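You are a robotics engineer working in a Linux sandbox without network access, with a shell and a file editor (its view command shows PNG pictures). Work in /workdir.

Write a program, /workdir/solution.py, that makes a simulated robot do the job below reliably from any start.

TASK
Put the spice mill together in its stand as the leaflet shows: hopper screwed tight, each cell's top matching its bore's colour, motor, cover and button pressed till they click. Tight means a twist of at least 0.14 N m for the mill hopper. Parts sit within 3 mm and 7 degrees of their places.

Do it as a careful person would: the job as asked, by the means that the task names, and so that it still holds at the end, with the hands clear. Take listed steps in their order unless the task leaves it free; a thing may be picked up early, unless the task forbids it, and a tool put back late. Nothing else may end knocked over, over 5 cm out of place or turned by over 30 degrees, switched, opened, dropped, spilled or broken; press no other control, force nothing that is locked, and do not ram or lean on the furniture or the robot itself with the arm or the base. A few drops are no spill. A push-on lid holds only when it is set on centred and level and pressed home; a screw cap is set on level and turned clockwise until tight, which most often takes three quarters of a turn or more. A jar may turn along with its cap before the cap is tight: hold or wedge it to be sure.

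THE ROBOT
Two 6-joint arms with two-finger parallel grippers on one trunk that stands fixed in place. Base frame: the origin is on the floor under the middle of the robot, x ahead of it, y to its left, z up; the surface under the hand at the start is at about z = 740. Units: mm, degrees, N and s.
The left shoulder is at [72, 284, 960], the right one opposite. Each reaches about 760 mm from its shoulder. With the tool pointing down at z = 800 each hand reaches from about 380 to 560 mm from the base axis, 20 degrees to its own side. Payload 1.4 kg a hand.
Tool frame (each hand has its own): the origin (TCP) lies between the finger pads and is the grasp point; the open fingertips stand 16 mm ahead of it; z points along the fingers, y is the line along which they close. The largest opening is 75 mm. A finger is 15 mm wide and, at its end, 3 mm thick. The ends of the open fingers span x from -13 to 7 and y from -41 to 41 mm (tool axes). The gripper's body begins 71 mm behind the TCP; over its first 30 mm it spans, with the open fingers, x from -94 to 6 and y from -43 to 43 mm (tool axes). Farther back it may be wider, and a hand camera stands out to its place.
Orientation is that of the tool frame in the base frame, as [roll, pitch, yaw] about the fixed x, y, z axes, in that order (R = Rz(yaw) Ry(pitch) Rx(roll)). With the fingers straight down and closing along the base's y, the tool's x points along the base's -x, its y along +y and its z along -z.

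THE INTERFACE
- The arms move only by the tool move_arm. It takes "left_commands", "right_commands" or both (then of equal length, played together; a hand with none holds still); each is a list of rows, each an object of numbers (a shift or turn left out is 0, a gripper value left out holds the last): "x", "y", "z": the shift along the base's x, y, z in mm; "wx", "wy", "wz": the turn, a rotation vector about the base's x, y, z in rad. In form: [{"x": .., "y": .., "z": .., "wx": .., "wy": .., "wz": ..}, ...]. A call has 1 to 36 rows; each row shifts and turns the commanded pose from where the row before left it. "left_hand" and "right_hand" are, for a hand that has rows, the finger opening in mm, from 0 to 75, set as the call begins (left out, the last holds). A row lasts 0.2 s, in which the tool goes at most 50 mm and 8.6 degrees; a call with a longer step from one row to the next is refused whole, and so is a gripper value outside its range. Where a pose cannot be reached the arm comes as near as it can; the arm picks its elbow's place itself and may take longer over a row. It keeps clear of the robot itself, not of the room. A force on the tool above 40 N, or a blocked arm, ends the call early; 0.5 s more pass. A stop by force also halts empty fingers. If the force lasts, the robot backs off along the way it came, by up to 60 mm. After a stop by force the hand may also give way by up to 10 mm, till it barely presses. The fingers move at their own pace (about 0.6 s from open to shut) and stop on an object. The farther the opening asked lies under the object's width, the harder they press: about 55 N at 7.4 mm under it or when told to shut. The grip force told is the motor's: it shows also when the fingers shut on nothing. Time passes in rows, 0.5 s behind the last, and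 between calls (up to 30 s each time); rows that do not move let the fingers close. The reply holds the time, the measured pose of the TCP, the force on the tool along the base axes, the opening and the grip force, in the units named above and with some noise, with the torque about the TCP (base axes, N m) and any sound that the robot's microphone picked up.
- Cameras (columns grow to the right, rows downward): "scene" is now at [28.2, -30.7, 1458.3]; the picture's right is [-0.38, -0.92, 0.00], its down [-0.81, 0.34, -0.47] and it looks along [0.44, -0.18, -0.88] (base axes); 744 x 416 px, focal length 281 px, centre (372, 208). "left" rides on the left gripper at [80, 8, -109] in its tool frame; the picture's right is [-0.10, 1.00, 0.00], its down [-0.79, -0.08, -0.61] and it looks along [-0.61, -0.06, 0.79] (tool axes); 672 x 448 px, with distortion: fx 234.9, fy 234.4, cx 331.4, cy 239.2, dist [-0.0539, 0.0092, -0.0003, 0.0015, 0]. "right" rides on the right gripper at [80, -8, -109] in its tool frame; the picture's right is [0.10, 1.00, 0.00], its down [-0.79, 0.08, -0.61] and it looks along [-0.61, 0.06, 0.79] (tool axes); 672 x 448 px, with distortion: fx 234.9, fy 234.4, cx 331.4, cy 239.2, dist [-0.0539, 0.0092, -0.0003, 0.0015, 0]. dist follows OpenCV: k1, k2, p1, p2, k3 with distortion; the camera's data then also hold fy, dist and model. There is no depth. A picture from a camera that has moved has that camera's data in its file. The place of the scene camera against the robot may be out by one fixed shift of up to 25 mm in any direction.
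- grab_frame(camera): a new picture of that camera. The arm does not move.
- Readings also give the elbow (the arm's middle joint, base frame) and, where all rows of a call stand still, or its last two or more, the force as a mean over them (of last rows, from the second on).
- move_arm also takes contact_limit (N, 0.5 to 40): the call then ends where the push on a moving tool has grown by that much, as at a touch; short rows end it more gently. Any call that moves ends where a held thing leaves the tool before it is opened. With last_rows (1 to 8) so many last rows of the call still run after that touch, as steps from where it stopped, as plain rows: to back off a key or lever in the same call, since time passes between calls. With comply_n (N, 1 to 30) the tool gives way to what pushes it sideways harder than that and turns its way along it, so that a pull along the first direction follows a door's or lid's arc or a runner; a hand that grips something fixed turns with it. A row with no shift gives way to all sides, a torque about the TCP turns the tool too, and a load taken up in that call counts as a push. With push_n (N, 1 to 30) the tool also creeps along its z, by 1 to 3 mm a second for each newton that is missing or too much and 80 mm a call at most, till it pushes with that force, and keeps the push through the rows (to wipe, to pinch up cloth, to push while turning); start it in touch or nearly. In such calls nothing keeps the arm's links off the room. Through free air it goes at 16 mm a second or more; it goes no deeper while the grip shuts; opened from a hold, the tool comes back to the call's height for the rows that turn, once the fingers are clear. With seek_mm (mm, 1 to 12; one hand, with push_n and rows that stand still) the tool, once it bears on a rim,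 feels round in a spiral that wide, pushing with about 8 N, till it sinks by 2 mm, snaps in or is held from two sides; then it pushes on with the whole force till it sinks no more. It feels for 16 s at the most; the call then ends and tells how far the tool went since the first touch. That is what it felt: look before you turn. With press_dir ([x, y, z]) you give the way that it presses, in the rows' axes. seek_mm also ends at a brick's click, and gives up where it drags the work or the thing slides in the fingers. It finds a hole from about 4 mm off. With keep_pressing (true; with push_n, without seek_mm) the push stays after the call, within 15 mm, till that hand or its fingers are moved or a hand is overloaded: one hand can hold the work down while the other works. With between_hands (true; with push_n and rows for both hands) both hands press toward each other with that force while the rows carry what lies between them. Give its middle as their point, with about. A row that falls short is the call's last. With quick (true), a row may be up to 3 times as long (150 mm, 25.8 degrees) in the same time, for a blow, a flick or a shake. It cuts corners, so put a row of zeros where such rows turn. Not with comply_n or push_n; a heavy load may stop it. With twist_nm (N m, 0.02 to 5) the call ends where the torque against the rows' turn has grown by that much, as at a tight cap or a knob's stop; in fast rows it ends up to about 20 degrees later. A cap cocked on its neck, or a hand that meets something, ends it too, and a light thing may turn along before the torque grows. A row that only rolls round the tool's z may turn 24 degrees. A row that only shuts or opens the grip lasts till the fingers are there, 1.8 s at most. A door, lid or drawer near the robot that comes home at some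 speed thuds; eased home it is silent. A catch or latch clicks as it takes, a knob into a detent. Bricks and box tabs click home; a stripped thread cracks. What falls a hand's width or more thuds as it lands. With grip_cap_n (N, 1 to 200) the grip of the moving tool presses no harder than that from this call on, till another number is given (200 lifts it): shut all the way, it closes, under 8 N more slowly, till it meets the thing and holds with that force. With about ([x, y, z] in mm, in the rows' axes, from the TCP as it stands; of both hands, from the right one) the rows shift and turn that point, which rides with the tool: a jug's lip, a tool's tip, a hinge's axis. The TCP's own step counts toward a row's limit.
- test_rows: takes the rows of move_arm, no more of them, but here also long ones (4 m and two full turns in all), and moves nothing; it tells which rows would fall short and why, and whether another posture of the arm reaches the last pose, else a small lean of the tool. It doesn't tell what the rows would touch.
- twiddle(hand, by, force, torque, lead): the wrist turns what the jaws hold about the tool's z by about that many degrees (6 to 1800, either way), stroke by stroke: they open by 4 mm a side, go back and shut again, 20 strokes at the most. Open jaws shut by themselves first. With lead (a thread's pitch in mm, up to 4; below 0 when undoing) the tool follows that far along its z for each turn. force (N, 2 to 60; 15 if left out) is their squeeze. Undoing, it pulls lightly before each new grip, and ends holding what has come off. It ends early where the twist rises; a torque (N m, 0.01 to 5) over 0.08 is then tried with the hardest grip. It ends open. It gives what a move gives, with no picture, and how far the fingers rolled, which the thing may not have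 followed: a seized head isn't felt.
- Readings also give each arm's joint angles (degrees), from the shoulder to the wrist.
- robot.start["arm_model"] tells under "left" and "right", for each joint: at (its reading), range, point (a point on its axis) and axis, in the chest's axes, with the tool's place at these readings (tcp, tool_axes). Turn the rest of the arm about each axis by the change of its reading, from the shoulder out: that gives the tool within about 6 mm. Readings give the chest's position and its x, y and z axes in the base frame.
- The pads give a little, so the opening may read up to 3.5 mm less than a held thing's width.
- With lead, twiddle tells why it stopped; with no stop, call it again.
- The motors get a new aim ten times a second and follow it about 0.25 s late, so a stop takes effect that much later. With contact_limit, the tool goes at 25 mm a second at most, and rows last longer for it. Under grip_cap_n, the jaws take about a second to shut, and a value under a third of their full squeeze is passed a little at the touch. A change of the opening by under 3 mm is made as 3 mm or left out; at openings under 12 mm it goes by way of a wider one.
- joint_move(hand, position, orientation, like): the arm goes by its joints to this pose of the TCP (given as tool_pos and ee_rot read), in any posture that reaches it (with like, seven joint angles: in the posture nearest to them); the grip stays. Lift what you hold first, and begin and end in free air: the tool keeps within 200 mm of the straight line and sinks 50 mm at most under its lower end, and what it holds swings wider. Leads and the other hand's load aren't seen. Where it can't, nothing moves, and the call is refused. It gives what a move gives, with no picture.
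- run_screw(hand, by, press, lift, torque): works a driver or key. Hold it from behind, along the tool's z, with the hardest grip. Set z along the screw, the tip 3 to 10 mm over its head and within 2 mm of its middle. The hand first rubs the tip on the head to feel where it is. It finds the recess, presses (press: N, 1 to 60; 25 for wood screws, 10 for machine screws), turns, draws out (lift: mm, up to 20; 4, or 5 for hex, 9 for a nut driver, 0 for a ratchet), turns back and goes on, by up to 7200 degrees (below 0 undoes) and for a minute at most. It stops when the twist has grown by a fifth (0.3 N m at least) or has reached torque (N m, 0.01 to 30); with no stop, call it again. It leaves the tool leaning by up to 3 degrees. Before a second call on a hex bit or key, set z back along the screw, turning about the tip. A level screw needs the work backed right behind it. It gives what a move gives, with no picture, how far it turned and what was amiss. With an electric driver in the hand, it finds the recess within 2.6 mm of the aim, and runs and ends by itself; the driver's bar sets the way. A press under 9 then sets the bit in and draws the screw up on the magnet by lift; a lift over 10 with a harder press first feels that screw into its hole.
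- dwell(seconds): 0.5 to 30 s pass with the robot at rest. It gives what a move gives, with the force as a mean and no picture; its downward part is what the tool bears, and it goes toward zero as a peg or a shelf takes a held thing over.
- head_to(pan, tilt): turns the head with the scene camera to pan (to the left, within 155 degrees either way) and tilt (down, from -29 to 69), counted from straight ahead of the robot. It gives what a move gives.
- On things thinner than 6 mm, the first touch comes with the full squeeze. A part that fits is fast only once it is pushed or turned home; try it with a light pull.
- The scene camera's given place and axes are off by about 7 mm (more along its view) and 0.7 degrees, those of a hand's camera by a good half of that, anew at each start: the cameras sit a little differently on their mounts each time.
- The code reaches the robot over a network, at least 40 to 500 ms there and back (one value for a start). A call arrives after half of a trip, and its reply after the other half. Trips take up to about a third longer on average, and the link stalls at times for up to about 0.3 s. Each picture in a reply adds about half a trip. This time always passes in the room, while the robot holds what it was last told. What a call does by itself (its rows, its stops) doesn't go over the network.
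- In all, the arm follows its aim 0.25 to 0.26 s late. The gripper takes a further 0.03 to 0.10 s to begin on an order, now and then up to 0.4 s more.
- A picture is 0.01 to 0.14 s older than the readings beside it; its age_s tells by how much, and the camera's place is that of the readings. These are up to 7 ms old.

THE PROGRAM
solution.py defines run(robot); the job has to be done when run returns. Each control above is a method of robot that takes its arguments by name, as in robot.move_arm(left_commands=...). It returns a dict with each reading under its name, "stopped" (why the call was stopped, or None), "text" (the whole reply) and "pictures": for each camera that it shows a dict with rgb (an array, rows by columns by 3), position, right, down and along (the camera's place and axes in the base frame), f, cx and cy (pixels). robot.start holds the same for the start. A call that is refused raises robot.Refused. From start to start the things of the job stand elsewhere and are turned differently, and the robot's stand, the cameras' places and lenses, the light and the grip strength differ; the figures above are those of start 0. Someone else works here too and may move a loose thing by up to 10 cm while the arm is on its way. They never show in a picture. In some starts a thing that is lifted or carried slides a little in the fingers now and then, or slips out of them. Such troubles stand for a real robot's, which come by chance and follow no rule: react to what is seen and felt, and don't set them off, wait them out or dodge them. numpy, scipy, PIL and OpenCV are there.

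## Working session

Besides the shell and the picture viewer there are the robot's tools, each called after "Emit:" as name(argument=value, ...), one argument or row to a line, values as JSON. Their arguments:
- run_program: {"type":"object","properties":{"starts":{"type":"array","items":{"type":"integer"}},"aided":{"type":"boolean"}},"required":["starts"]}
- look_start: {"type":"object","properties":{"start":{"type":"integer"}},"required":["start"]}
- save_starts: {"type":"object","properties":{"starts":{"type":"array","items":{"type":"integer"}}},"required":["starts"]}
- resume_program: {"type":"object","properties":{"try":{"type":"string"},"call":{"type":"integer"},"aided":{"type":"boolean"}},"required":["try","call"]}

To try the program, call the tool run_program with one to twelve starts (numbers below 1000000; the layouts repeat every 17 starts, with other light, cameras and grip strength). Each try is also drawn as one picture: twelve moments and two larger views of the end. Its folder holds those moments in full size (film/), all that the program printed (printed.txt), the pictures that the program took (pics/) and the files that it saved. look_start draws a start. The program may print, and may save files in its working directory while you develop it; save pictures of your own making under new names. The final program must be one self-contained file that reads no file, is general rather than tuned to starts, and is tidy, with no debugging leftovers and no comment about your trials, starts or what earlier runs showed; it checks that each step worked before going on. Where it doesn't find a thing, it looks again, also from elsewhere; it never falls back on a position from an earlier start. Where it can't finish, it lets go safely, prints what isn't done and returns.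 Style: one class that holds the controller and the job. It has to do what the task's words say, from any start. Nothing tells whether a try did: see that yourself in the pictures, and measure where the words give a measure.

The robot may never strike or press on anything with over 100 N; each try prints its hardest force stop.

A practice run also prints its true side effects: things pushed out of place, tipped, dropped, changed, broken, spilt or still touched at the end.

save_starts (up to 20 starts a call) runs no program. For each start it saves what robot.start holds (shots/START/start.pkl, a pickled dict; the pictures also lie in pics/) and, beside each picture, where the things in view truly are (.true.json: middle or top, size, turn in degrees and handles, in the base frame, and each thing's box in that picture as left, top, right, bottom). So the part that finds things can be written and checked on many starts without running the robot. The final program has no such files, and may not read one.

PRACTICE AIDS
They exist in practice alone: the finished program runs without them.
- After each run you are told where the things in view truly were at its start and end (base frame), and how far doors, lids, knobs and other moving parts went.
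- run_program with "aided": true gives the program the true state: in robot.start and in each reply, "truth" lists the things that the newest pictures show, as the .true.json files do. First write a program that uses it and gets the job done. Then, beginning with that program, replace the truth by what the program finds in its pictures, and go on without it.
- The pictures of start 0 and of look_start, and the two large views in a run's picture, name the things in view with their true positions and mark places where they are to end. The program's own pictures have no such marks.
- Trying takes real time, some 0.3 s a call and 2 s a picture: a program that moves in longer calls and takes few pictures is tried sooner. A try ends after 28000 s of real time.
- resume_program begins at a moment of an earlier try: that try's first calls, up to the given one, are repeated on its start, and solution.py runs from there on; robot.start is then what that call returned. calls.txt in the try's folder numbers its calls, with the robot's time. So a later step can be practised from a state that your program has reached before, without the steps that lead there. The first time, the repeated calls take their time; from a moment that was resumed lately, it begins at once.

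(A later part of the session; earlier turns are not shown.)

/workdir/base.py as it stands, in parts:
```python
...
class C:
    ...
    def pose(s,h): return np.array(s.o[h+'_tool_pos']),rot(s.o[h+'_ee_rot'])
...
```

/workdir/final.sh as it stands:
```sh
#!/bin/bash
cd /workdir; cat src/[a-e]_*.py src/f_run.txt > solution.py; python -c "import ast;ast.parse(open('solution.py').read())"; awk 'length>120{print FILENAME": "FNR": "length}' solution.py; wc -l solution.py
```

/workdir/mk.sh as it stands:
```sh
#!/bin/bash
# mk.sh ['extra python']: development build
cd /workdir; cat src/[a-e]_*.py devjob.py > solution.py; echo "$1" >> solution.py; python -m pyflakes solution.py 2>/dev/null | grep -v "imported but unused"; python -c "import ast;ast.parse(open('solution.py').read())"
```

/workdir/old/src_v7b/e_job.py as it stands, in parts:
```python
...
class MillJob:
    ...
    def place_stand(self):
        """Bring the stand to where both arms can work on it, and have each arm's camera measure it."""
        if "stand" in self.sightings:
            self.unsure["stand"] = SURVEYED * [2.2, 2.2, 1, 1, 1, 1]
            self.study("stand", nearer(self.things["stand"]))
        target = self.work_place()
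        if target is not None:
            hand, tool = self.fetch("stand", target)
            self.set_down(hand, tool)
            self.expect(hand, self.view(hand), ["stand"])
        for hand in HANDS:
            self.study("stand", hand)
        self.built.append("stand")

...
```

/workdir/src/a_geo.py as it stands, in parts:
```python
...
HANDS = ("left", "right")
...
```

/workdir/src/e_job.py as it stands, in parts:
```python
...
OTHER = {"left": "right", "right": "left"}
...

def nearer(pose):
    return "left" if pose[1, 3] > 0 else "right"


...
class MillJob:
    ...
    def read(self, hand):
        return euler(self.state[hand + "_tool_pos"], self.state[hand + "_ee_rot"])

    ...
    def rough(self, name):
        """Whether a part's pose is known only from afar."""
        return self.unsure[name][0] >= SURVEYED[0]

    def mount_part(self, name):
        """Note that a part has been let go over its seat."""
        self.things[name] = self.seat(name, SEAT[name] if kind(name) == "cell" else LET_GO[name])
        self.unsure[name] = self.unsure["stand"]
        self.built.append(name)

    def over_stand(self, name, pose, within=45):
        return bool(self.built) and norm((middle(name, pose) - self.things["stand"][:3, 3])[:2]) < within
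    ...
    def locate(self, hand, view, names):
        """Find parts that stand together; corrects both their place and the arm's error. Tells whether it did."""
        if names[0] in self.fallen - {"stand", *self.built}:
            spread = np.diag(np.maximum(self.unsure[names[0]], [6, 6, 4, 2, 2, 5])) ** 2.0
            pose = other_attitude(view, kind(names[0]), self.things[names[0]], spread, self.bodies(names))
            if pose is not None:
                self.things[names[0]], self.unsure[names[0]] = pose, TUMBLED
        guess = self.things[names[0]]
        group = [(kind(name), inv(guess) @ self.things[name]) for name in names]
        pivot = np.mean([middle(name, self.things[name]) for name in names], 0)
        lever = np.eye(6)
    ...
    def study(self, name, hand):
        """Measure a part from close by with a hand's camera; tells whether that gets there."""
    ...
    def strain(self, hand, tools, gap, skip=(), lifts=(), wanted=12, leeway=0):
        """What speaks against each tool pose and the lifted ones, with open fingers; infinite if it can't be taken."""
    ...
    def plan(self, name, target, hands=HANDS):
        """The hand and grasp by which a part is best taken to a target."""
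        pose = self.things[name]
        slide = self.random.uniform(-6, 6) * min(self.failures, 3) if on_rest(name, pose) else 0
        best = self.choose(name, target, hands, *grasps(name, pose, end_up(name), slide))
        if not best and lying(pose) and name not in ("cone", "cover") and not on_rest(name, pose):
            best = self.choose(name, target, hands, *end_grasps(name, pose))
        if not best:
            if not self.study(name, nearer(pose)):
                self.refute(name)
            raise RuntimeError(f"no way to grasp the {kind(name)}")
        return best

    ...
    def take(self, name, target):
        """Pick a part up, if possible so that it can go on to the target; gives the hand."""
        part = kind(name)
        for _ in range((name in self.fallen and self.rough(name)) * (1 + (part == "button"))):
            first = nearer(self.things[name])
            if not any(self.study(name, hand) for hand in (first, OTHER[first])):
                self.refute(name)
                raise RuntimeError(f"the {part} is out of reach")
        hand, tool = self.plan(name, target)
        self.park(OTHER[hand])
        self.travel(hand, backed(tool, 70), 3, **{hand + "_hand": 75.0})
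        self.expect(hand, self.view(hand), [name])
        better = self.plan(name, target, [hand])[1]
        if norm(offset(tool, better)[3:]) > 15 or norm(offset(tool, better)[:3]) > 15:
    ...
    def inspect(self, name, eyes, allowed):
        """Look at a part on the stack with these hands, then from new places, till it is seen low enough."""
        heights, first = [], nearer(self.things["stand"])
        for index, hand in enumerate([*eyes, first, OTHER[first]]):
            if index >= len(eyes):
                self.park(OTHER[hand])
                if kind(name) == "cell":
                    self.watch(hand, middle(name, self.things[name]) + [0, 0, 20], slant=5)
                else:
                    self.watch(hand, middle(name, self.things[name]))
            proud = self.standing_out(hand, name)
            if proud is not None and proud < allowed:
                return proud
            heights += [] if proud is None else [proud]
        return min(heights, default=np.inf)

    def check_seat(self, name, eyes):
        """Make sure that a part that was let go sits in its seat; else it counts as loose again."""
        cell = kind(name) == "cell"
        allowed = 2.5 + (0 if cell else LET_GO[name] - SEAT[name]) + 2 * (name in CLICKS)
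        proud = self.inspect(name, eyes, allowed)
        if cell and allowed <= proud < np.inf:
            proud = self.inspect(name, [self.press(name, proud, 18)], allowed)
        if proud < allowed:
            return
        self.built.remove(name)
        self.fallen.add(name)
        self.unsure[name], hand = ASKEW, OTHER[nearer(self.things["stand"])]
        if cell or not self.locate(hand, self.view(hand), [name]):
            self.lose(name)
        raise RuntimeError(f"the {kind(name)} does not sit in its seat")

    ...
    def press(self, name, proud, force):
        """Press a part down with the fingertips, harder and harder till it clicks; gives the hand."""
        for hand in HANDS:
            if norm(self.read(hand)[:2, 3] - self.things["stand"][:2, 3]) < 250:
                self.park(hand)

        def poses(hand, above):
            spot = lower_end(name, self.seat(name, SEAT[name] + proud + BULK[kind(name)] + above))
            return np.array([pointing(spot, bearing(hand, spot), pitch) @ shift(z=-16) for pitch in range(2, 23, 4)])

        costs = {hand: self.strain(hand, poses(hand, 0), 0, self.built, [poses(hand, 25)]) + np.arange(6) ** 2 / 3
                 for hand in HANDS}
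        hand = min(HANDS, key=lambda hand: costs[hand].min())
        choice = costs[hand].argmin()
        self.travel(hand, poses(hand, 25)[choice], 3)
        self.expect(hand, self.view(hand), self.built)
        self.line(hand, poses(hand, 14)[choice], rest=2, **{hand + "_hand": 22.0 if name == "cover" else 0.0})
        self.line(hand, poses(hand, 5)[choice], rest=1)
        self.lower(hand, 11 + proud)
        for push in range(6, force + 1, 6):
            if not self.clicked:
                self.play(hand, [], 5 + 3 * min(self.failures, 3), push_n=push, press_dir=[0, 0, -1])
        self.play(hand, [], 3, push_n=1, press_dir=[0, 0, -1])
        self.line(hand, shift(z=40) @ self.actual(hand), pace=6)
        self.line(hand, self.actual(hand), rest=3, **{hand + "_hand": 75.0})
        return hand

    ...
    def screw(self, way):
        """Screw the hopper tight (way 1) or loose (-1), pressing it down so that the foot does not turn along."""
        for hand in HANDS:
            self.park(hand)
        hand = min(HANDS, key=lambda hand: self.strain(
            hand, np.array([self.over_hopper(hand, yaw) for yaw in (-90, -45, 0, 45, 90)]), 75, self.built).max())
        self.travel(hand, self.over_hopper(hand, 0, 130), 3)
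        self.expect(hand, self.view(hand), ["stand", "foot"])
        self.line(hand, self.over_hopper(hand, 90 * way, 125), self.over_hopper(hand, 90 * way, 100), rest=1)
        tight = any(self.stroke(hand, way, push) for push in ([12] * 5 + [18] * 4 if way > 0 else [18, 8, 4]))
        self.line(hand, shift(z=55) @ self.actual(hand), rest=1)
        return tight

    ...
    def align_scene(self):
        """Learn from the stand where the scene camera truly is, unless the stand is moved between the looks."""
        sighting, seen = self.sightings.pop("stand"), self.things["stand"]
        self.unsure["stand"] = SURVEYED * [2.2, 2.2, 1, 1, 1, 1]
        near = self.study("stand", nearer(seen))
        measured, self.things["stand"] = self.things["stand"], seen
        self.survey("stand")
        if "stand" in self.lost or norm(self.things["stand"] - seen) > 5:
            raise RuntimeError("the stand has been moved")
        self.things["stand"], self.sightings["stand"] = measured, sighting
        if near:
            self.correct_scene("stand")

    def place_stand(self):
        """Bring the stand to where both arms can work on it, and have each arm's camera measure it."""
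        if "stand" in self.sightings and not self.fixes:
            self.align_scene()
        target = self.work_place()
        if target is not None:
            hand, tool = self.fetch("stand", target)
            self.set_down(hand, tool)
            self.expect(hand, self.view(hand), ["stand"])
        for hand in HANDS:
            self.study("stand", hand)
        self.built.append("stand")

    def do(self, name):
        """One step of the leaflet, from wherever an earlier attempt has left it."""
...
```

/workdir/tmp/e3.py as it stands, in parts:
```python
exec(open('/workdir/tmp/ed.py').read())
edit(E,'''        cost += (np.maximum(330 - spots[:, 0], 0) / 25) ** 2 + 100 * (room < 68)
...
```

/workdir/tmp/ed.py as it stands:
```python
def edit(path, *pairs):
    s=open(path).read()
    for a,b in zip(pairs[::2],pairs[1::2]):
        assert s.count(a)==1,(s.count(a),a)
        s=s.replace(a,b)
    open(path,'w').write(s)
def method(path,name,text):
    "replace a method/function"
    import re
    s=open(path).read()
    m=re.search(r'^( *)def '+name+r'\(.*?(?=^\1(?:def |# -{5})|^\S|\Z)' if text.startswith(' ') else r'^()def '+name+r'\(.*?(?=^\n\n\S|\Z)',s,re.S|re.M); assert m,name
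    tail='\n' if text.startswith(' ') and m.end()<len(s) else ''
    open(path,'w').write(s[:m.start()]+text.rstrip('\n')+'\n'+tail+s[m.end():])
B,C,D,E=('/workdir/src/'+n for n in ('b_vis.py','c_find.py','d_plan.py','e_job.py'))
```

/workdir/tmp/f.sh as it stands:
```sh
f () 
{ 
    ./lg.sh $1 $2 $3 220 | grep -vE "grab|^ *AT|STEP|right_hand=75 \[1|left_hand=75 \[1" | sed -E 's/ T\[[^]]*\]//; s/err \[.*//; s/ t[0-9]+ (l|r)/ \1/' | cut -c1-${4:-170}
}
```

View /workdir/tmp/v.png

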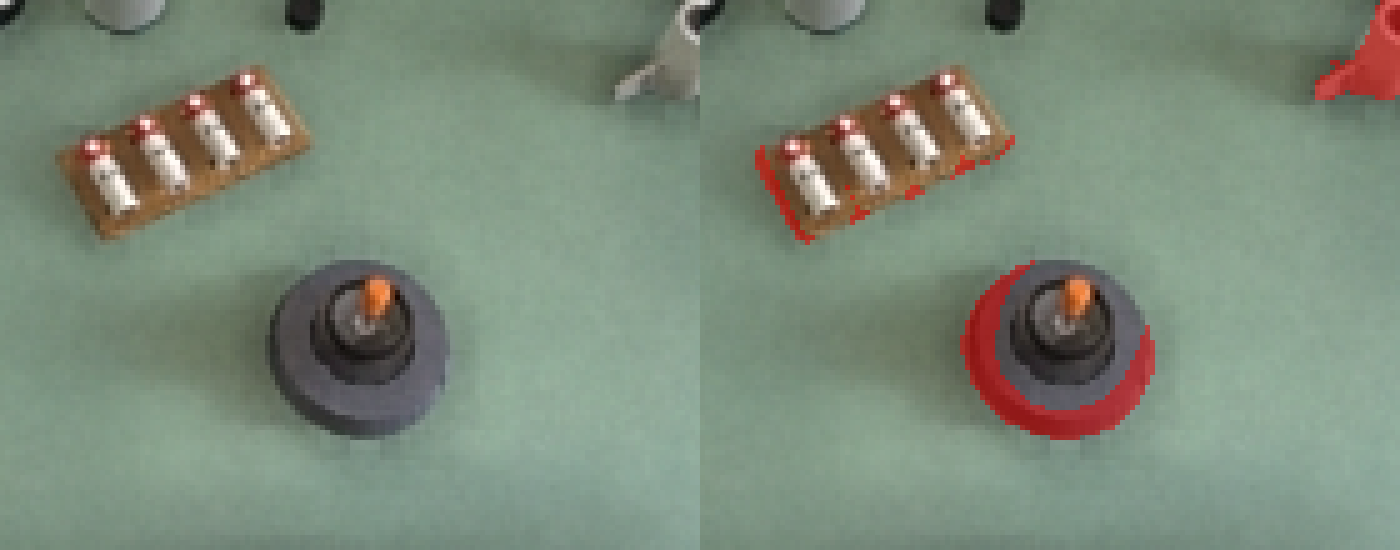

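```bash
cd /workdir && python - <<'EOF'
exec(open('/workdir/tmp/ed.py').read())
edit(E,'''def nearer(pose):
    return "left" if pose[1, 3] > 0 else "right"
''','''def by_reach(pose):
    """The hands, the one nearer to a pose first."""
    return HANDS if pose[1, 3] > 0 else HANDS[::-1]
''',
'''        self.unsure[name] = self.unsure["stand"]
        self.built.append(name)
''','''        self.unsure[name] = self.unsure["stand"]
        self.fallen.discard(name)
        self.built.append(name)
''',
'''self.fallen - {"stand", *self.built}:''','''self.fallen - {"stand"}:''',
'''            if not self.study(name, nearer(pose)):''','''            if not self.study(name, by_reach(pose)[0]):''',
'''            first = nearer(self.things[name])
            if not any(self.study(name, hand) for hand in (first, OTHER[first])):''',
'''            if not any(self.study(name, hand) for hand in by_reach(self.things[name])):''',
'''        heights, first = [], nearer(self.things["stand"])
        for index, hand in enumerate([*eyes, first, OTHER[first]]):''','''        heights = []
        for index, hand in enumerate([*eyes, *by_reach(self.things["stand"])]):''',
'''ASKEW, OTHER[nearer(self.things["stand"])]''','''ASKEW, by_reach(self.things["stand"])[1]''',
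'''        hand = min(HANDS, key=lambda hand: costs[hand].min())''','''        hand = min(by_reach(self.things["stand"]), key=lambda hand: costs[hand].min())''',
'''        hand = min(HANDS, key=lambda hand: self.strain(
''','''        hand = min(by_reach(self.things["stand"]), key=lambda hand: self.strain(
''',
'''self.study("stand", nearer(seen))''','''self.study("stand", by_reach(seen)[0])''',
'''        if "stand" in self.sightings and not self.fixes:
            self.align_scene()
''','''        if "stand" in self.sightings:
            self.align_scene()
        elif self.rough("stand"):
            self.study("stand", by_reach(self.things["stand"])[0])
''',
'''            self.study("stand", hand)
        self.built.append("stand")
''','''            self.study("stand", hand)
        self.fallen.discard("stand")
        self.built.append("stand")
''')
EOF
grep -n "nearer" src/* devjob.py tmp/drop.py; grep -n "fallen" src/e_job.py; source tmp/f.sh; for r in 65 70; do echo == $r; f 050_start$r 0 14 200 | grep -v "^#"; done; echo == 57; grep -B7 "did not close" runs/050_start57/log.txt | sed -E 's/ +/ /g; s/ T\[[^]]*\]//' | cut -c1-200
```

```text
src/e_job.py:42:    """The hands, the one nearer to a pose first."""
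66:        self.lost, self.refuted, self.fallen, self.failures = dict.fromkeys(STEPS), [], set(), 0
120:        self.fallen.add(name)
259:        self.fallen.discard(name)
280:            hits += [(merit - 0.1 * (name not in self.fallen), pose)
290:            novelty = max(pixels.sum() / max(pixels.size, 1), -1 if name in self.fallen else 0)
307:                self.put(name, pose, FALLEN if name in self.fallen else SURVEYED)
348:            if name not in self.lost and not (name in self.fallen and self.rough(name)):
418:        if names[0] in self.fallen - {"stand"}:
434:            flips = lying(guess) and names[0] not in self.fallen
436:            least += 0.16 if part in ("cell", "button", "motor") else 0.1 if names[0] in self.fallen else 0.04
460:            self.unsure[names[0]] = FALLEN if name in self.fallen else SURVEYED
663:        for _ in range((name in self.fallen and self.rough(name)) * (1 + (part == "button"))):
810:            self.fallen.add(name)
864:        self.fallen.add(name)
981:        self.fallen.discard("stand")
== 65
 DETECT 129s scene lost [] stand [698 115] [40.9 31.2 -0 ]; foot [684 -74] [39.7 26.9 -0 ]; cone [390 -58] [33.7 25.4 -0 ]; hopper [549 114] [37 32.2 0 ]; motor [586 228] [37 34.2 -0 ]; cell0 [517 -42
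 locate left [stand] m 0.26 NOMATCH moved [0 0 0] axis [-0 0 57.3] truth [604 41 751] t0 y5 est-truth [93.9 74.2 -0 ] 
 DETECT 1s hand lost [stand] 
PRINT Trouble: the stand is not where it seemed to be.
 DETECT 4s scene lost [] stand [643 70] [38.8 29.1 0 ]
 locate left [stand] m 0.37 moved [-29.9 -40.9 0.3] axis [0 0 57.3] truth [604 41 751] t0 y5 est-truth [8.9 -11.8 0.3] 
 plan stand left pitch 38 yaw -30 0.2s
 locate left [stand] m 0.56 moved [-0.9 0.3 0.3] axis [-0.3 0.5 57.3] truth [604 41 751] t0 y5 est-truth [8 -11.5 0.6] 
 plan stand left pitch 30 yaw -20 0.1s
== 70
 DETECT 120s scene lost [] stand [638 63] [5.9 32 -0 ]; foot [494 108] [4.8 32.2 0 ]; cone [402 127] [3.8 31.8 -0 ]; hopper [486 201] [4.5 33.9 -0 ]; motor [599 -151] [3.2 30.5 -0 ]; cell0 [456 -33] [
 locate left [stand] m 0.60 moved [-2.9 -34.6 -2.4] axis [0.1 0.1 57.3] truth [632 31 751] t0 y-50 est-truth [3 -2.6 -2.4] 
 plan stand left pitch 38 yaw -60 0.1s
 locate left [stand] m 0.56 moved [-0.8 -0.4 -0.1] axis [0.2 0.1 57.3] truth [632 31 751] t0 y-50 est-truth [2.2 -3 -2.5] 
 plan stand left pitch 38 yaw -50 0.1s
 locate left [stand] m 0.52 moved [-0.7 -1.2 0.1] axis [0.1 0.2 57.3] truth [632 31 751] t0 y-50 est-truth [1.5 -4.2 -2.5] 
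== 57
 locate left ['stand'] m 0.68 moved [-0.7 -0.2 -0. ] axis [-0. 0.2 57.3] truth [332. 222. 751.] t0 y-40.0 est-truth [ 1. -0.7 0.2] err [ 2.5 4.8 -1.5 1.7 1.9 -1.6]
#12 t60 left=3 [306.8 187.6 792.5] [-179.4 22.8 151.8] F[-0.3 -1.1 0.7] g38.1/0.1
#13 t62 left=9 contact_limit=12 [309.7 186.1 770.3] [-179.3 22.2 151.6] F[0.2 -0.2 -0.6] g38.1/0.1
#14 t64 left=1 left_hand=0.0 [309.3 185.8 770.3] [-178.9 22.3 151.9] F[-0.16 0.86 3.74] g23.5/52.8
#15 t65 left=1 left_hand=38.0 [310.5 185.0 770.7] [-179.0 22.4 151.6] F[-0.76 0.21 1.6] g38.5/0.2
#16 t66 left=6 [298.7 192.7 838.7] [-179.2 22.9 151.7] F[1.0 -0.7 0.8] g38.5/0.0
 AT take < fetch < place_stand
PRINT Trouble: the fingers did not close on the stand.
--
#468 grab left pic 125
 locate left ['cover'] m 0.56 moved [-0.8 -1.1 0.1] axis [-29.5 -49.1 -0.1] truth [561. 11. 765.] t90 y58.0 est-truth [ 1.4 -1.6 0.6] err [ 8.5 4.6 -5. 4.5 3.2 -1.1]
#469 t903 left=3 [535.4 -7.9 796.1] [144.5 -31.8 82.1] F[-1.5 1.2 0.1] g75.0/0.0
#470 t906 left=9 contact_limit=12 [542.4 -7.6 787.4] [145.3 -32.4 81.0] F[0.8 -2.3 4.2] g74.8/0.0 stopped in row 9 (left hand): CONTACT
#471 t906 left=1 left_hand=75.0 [542.4 -7.6 787.4] [145.2 -32.4 81.0] F[0.94 -2.89 3.31] g74.8/0.0
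#472 t908 left=4 [510.5 -9.8 832.2] [145.8 -32.0 81.3] F[1.6 -2.5 0.3] g75.0/0.0
 AT take < fetch < insert
PRINT Trouble: the fingers did not close on the cover.
```

```bash
cd /workdir && echo == 63; grep -B6 -A3 "no free way" runs/050_start63/log.txt | sed -E 's/ +/ /g; s/ T\[[^]]*\]//' | cut -c1-200; echo == 70;  grep -B12 "did not close" runs/050_start70/log.txt | sed -E 's/ +/ /g; s/ T\[[^]]*\]//' | cut -c1-200; echo == 61; n=$(grep -n "STEP button" runs/050_start61/log.txt | head -1 | cut -d: -f1); sed -n "$n,\$p" runs/050_start61/log.txt | grep -E "plan|load|PRINT|SOCKET|STEP|locate . .button|'button'\]" | sed -E 's/ +/ /g; s/err \[.*//' | cut -c1-190 | head -60
```

```text
== 63
#329 grab left pic 85
 locate left ['stand', 'foot', 'cone', 'hopper', 'motor', 'cell0'] m 0.66 moved [ 0.5 -0.8 -0.1] axis [ 0.2 0.1 57.3] truth [321. 48. 751.] t0 y-12.0 est-truth [ 2.5 4.5 -0.2] err [-5.6 -3.4 6.8 -3.5 
 PROUD cell1 -0.3 m 0.60ok tilt 1.1 truth [319. 36. 870.] t0 y-16.0 est-truth [ 2.8 5.1 -0.2]
STEP cell2_329 real 847 cpu 92
#330 t648 left=7 contact_limit=10 [229.5 108.0 930.3] [177.7 37.1 145.3] F[0.2 0.0 -1.1] g74.8/0.0
 AT travel < park < survey < survey
PRINT Trouble: no free way for the left arm.
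STEP cell2_330 real 863 cpu 100
#331 t653 left=22 left_hand=75.0 [137.3 522.9 1021.6] [178.9 -1.9 -107.8] F[-0.2 0.1 -0.8] g74.8/0.0
#332 t659 right=23 right_hand=75.0 [119.9 -555.4 1019.6] [-177.9 1.4 105.1] F[-0.1 0.4 -0.3] g74.8/0.0
== 70
#258 t599 right=9 right_hand=75.0 [333.8 -173.5 826.4] [176.6 -19.7 169.3] F[-0.96 -0.59 -0.03] g74.9/0.1
#259 grab right pic 63
 locate right ['cell0'] m 0.90 moved [-0.7 -0.8 0. ] axis [ 56. -12.3 -0. ] truth [ 303. -169. 747.] t90 y-101.0 est-truth [-3.1 -1.1 0. ] err [ 0.4 -3.2 0.4 -3.6 0.4 -0.8]
 plan cell0 right pitch -30 yaw -12 0.0s
#260 t602 right=7 right_hand=30.0 [331.2 -173.5 794.5] [175.6 -30.0 170.3] F[-1.47 -0.09 0.22] g30.2/0.1
#261 grab right pic 64
 locate right ['cell0'] m 0.87 moved [-0.1 0.1 -0. ] axis [ 55.9 -12.4 0. ] truth [ 303. -169. 747.] t90 y-101.0 est-truth [-3.1 -1. 0. ] err [ 0.4 -3.1 1.3 -3.6 0.6 -0.5]
#262 t604 right=3 [325.5 -172.4 778.5] [175.7 -30.4 170.4] F[-1.4 -0.7 0.7] g30.2/0.1
#263 t606 right=9 contact_limit=12 [321.8 -171.7 764.5] [175.3 -31.0 170.5] F[-0.8 -0.5 1.8] g30.2/0.0 stopped in row 9 (right hand): CONTACT
#264 t607 right=1 right_hand=30.0 [321.8 -171.7 764.4] [175.3 -31.0 170.5] F[-0.28 -0.46 1.57] g30.2/0.0
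#265 t608 right=5 [338.4 -175.5 820.2] [175.9 -29.8 169.9] F[0.3 0.8 -0.4] g30.2/0.0
 AT take < fetch < insert
PRINT Trouble: the fingers did not close on the cell.
== 61
STEP button_518 real 1511 cpu 197
 plan button left pitch 20 yaw -50 1.5s
 locate left ['button'] m 0.90 moved [ 1.8 -4.7 -0. ] axis [ 0. -0. 57.3] truth [ 344. -121. 747.] t0 y76.0 est-truth [ 3.5 -4.1 -0. ] 
 plan button left pitch 30 yaw -50 1.0s
 locate left ['button'] m 0.91 moved [-0.4 -0.6 0.2] axis [ 0. 0.1 57.3] truth [ 344. -121. 747.] t0 y76.0 est-truth [ 3.1 -4.7 0.1] 
 load button m 0.90 (0.90 0.90) change [ 0.4 -0.3 -0.1 0. -0.2 -0. ] axis [-0.3 0.6 57.3] truth [ 336. -114. 801.] t0 y76.0 est-truth [ 3.3 -4.1 1.6]
PRINT Trouble: the button slipped out of the fingers.
STEP button_531 real 1540 cpu 201
 SOCKET -0.55 [16.3, 38.2] False
 locate right ['button'] m 0.89 moved [ 0.2 4. -0.5] axis [ 0.2 0. -57.3] truth [326. -91. 747.] t180 y56.0 est-truth [ 1.4 4. -0.5] 
 SOCKET -0.69 [7.2, 36.9] False
 locate right ['button'] m 0.91 moved [-0.4 -0.4 0. ] axis [ 0.2 0.1 -57.3] truth [326. -91. 747.] t180 y56.0 est-truth [ 1.1 3.7 -0.5] 
 plan button right pitch 38 yaw 40 0.3s
 SOCKET -0.59 [12.4, 46.1] False
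 locate right ['button'] m 0.92 moved [ 0.7 0.1 -0. ] axis [ 0.2 0. -57.3] truth [326. -91. 747.] t180 y56.0 est-truth [ 1.8 3.8 -0.5] 
 plan button right pitch 38 yaw 50 0.2s
 SOCKET -0.50 [15.8, 40.5] False
 locate right ['button'] m 0.90 moved [ 0.3 -0.3 0. ] axis [ 0.3 0.1 -57.3] truth [326. -91. 747.] t180 y56.0 est-truth [ 2.1 3.5 -0.5] 
 load button m 0.87 (0.87 0.87) change [-1.5 -0. -0.3 0. -0. -0. ] axis [ 0.6 0.1 -57.3] truth [ 321. -101. 803.] t179 y56.0 est-truth [0.2 3.1 0.9]
 plan button right pitch -40 yaw -50 0.3s
 SOCKET -0.99 [12.4, 43.4] False
 locate right ['button'] m 0.90 moved [-2.1 -0.3 0.1] axis [ -0.1 0. -57.3] truth [ 322. -112. 747.] t180 y33.0 est-truth [-3.1 2.9 0.1] 
 plan button right pitch 38 yaw 40 0.2s
 SOCKET -0.50 [12.0, 47.8] False
 locate right ['button'] m 0.92 moved [ 1.8 -0.1 -0.1] axis [ -0. -0. -57.3] truth [ 322. -112. 747.] t180 y33.0 est-truth [-1.3 2.8 -0. ] 
 load button m 0.89 (0.88 0.89) change [-0.9 -0. -0. 0.1 -0.1 -0. ] axis [ 0.3 -0.5 -57.3] truth [ 311. -121. 803.] t180 y33.0 est-truth [-0.5 2.7 0.6]
 plan button right pitch 38 yaw 100 0.3s
 SOCKET -0.59 [17.5, 42.7] False
 locate right ['button'] m 0.91 moved [ 1. 0.5 -0. ] axis [ -0. 0. -57.3] truth [ 282. -112. 747.] t180 y45.0 est-truth [-0.8 4.8 -0. ] 
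 plan button right pitch 38 yaw 70 0.2s
 SOCKET -0.50 [19.6, 38.7] False
 locate right ['button'] m 0.90 moved [-0.1 0.1 -0. ] axis [ 0. 0. -57.3] truth [ 282. -112. 747.] t180 y45.0 est-truth [-0.9 4.9 -0. ] 
 load button m 0.79 (0.73 0.79) change [-3.3 -0.3 -0.6 0.1 -0. -0.1] axis [ 0.5 0.3 -57.3] truth [ 279. -120. 805.] t179 y45.0 est-truth [-1.8 2. 1.9]
 plan button right pitch 38 yaw 80 0.2s
 SOCKET -0.58 [17.3, 38.4] False
 locate right ['button'] m 0.88 moved [2.4 0.3 0. ] axis [ 0. -0. -57.3] 
 plan button right pitch 38 yaw 60 0.2s
 SOCKET -0.50 [18.2, 39.7] False
 locate right ['button'] m 0.90 moved [-0.6 0.5 0. ] axis [ 0. 0. -57.3] 
 load button m 0.83 (0.83 0.83) change [-0.7 -0. -0.4 0.1 0. -0.1] axis [ 0.1 0.1 -57.3] truth [ 275. -102. 803.] t180 y29.0 est-truth [-0.7 3.6 1. ]
PRINT Trouble: the button can't be held as it has to be.
STEP button_617 real 1694 cpu 224
 DETECT 0s scene lost ['button'] 
 SOCKET -0.80 [39.4, 39.3] True
 locate right ['button'] m 0.92 moved [-3.3 1.9 -0.4] axis [-0.9 0.9 57.3] truth [ 359. -118. 747.] t0 y173.0 est-truth [-2.5 1.5 -0.4] 
 SOCKET 0.55 [37.0, 37.3] False
 locate right ['button'] m 0.93 moved [ 0.8 0. -0. ] axis [-0.9 0.8 57.3] truth [ 359. -118. 747.] t0 y173.0 est-truth [-1.7 1.5 -0.4] 
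 plan button right pitch 20 yaw -10 0.8s
 SOCKET 0.76 [91.8, 89.8] False
 locate right ['button'] m 0.94 moved [-0.9 -0.6 0. ] axis [-0.8 0.8 57.3] truth [ 359. -118. 747.] t0 y173.0 est-truth [-2.6 0.9 -0.4] 
 plan button right pitch 20 yaw -0 0.9s
 SOCKET 0.70 [94.5, 88.7] False
 locate right ['button'] m 0.93 moved [ 0.2 -0. 0. ] axis [-0.8 0.8 57.3] truth [ 359. -118. 747.] t0 y173.0 est-truth [-2.4 0.9 -0.4] 
 load button m 0.94 (0.84 0.94) change [-0.4 0. -0.3 0. 0.1 -0. ] axis [-0.5 0.4 57.3] truth [ 351. -121. 804.] t0 y173.0 est-truth [-2.1 2.6 0.7]
 load button m 0.90 (0.89 0.90) change [-0.1 0. 0.3 -0. -0.1 0. ] axis [ 0.7 -1.2 57.3] truth [324. 50. 941.] t1 y-137.0 est-truth [ 1.8 2.2 -0.9]
 COMPARE button miss [0.4 0.6 5.1] tilt [ 0. 0.1 -0. ] load change [ 0.7 -0.1 -0. ] m [88 0 0 75 79 79] rel
 COMPARE button miss [0.4 0.7 5.3] tilt [ 0.4 -0.1 0. ] load change [-0.1 -0.3 -0. ] m [76 0 0 77 81 81] rel
 COMPARE button miss [0.1 0.4 5.2] tilt [ 0.3 -0.1 -0. ] load change [-0.3 0. 0. ] m [82 0 0 72 80 80] rel
 locate left ['stand', 'foot', 'cone', 'hopper', 'motor', 'cell0', 'cell1', 'cell2', 'cell3', 'cover', 'button'] m 0.66 moved [-1.6 1.9 -0.1] axis [ 0.2 0.2 57.3] truth [317. 52. 751.] t0 y1
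PRINT The mill is put together.
```

```bash
cd /workdir && ./final.sh && ./mk.sh
```

```text
1955 solution.py
```

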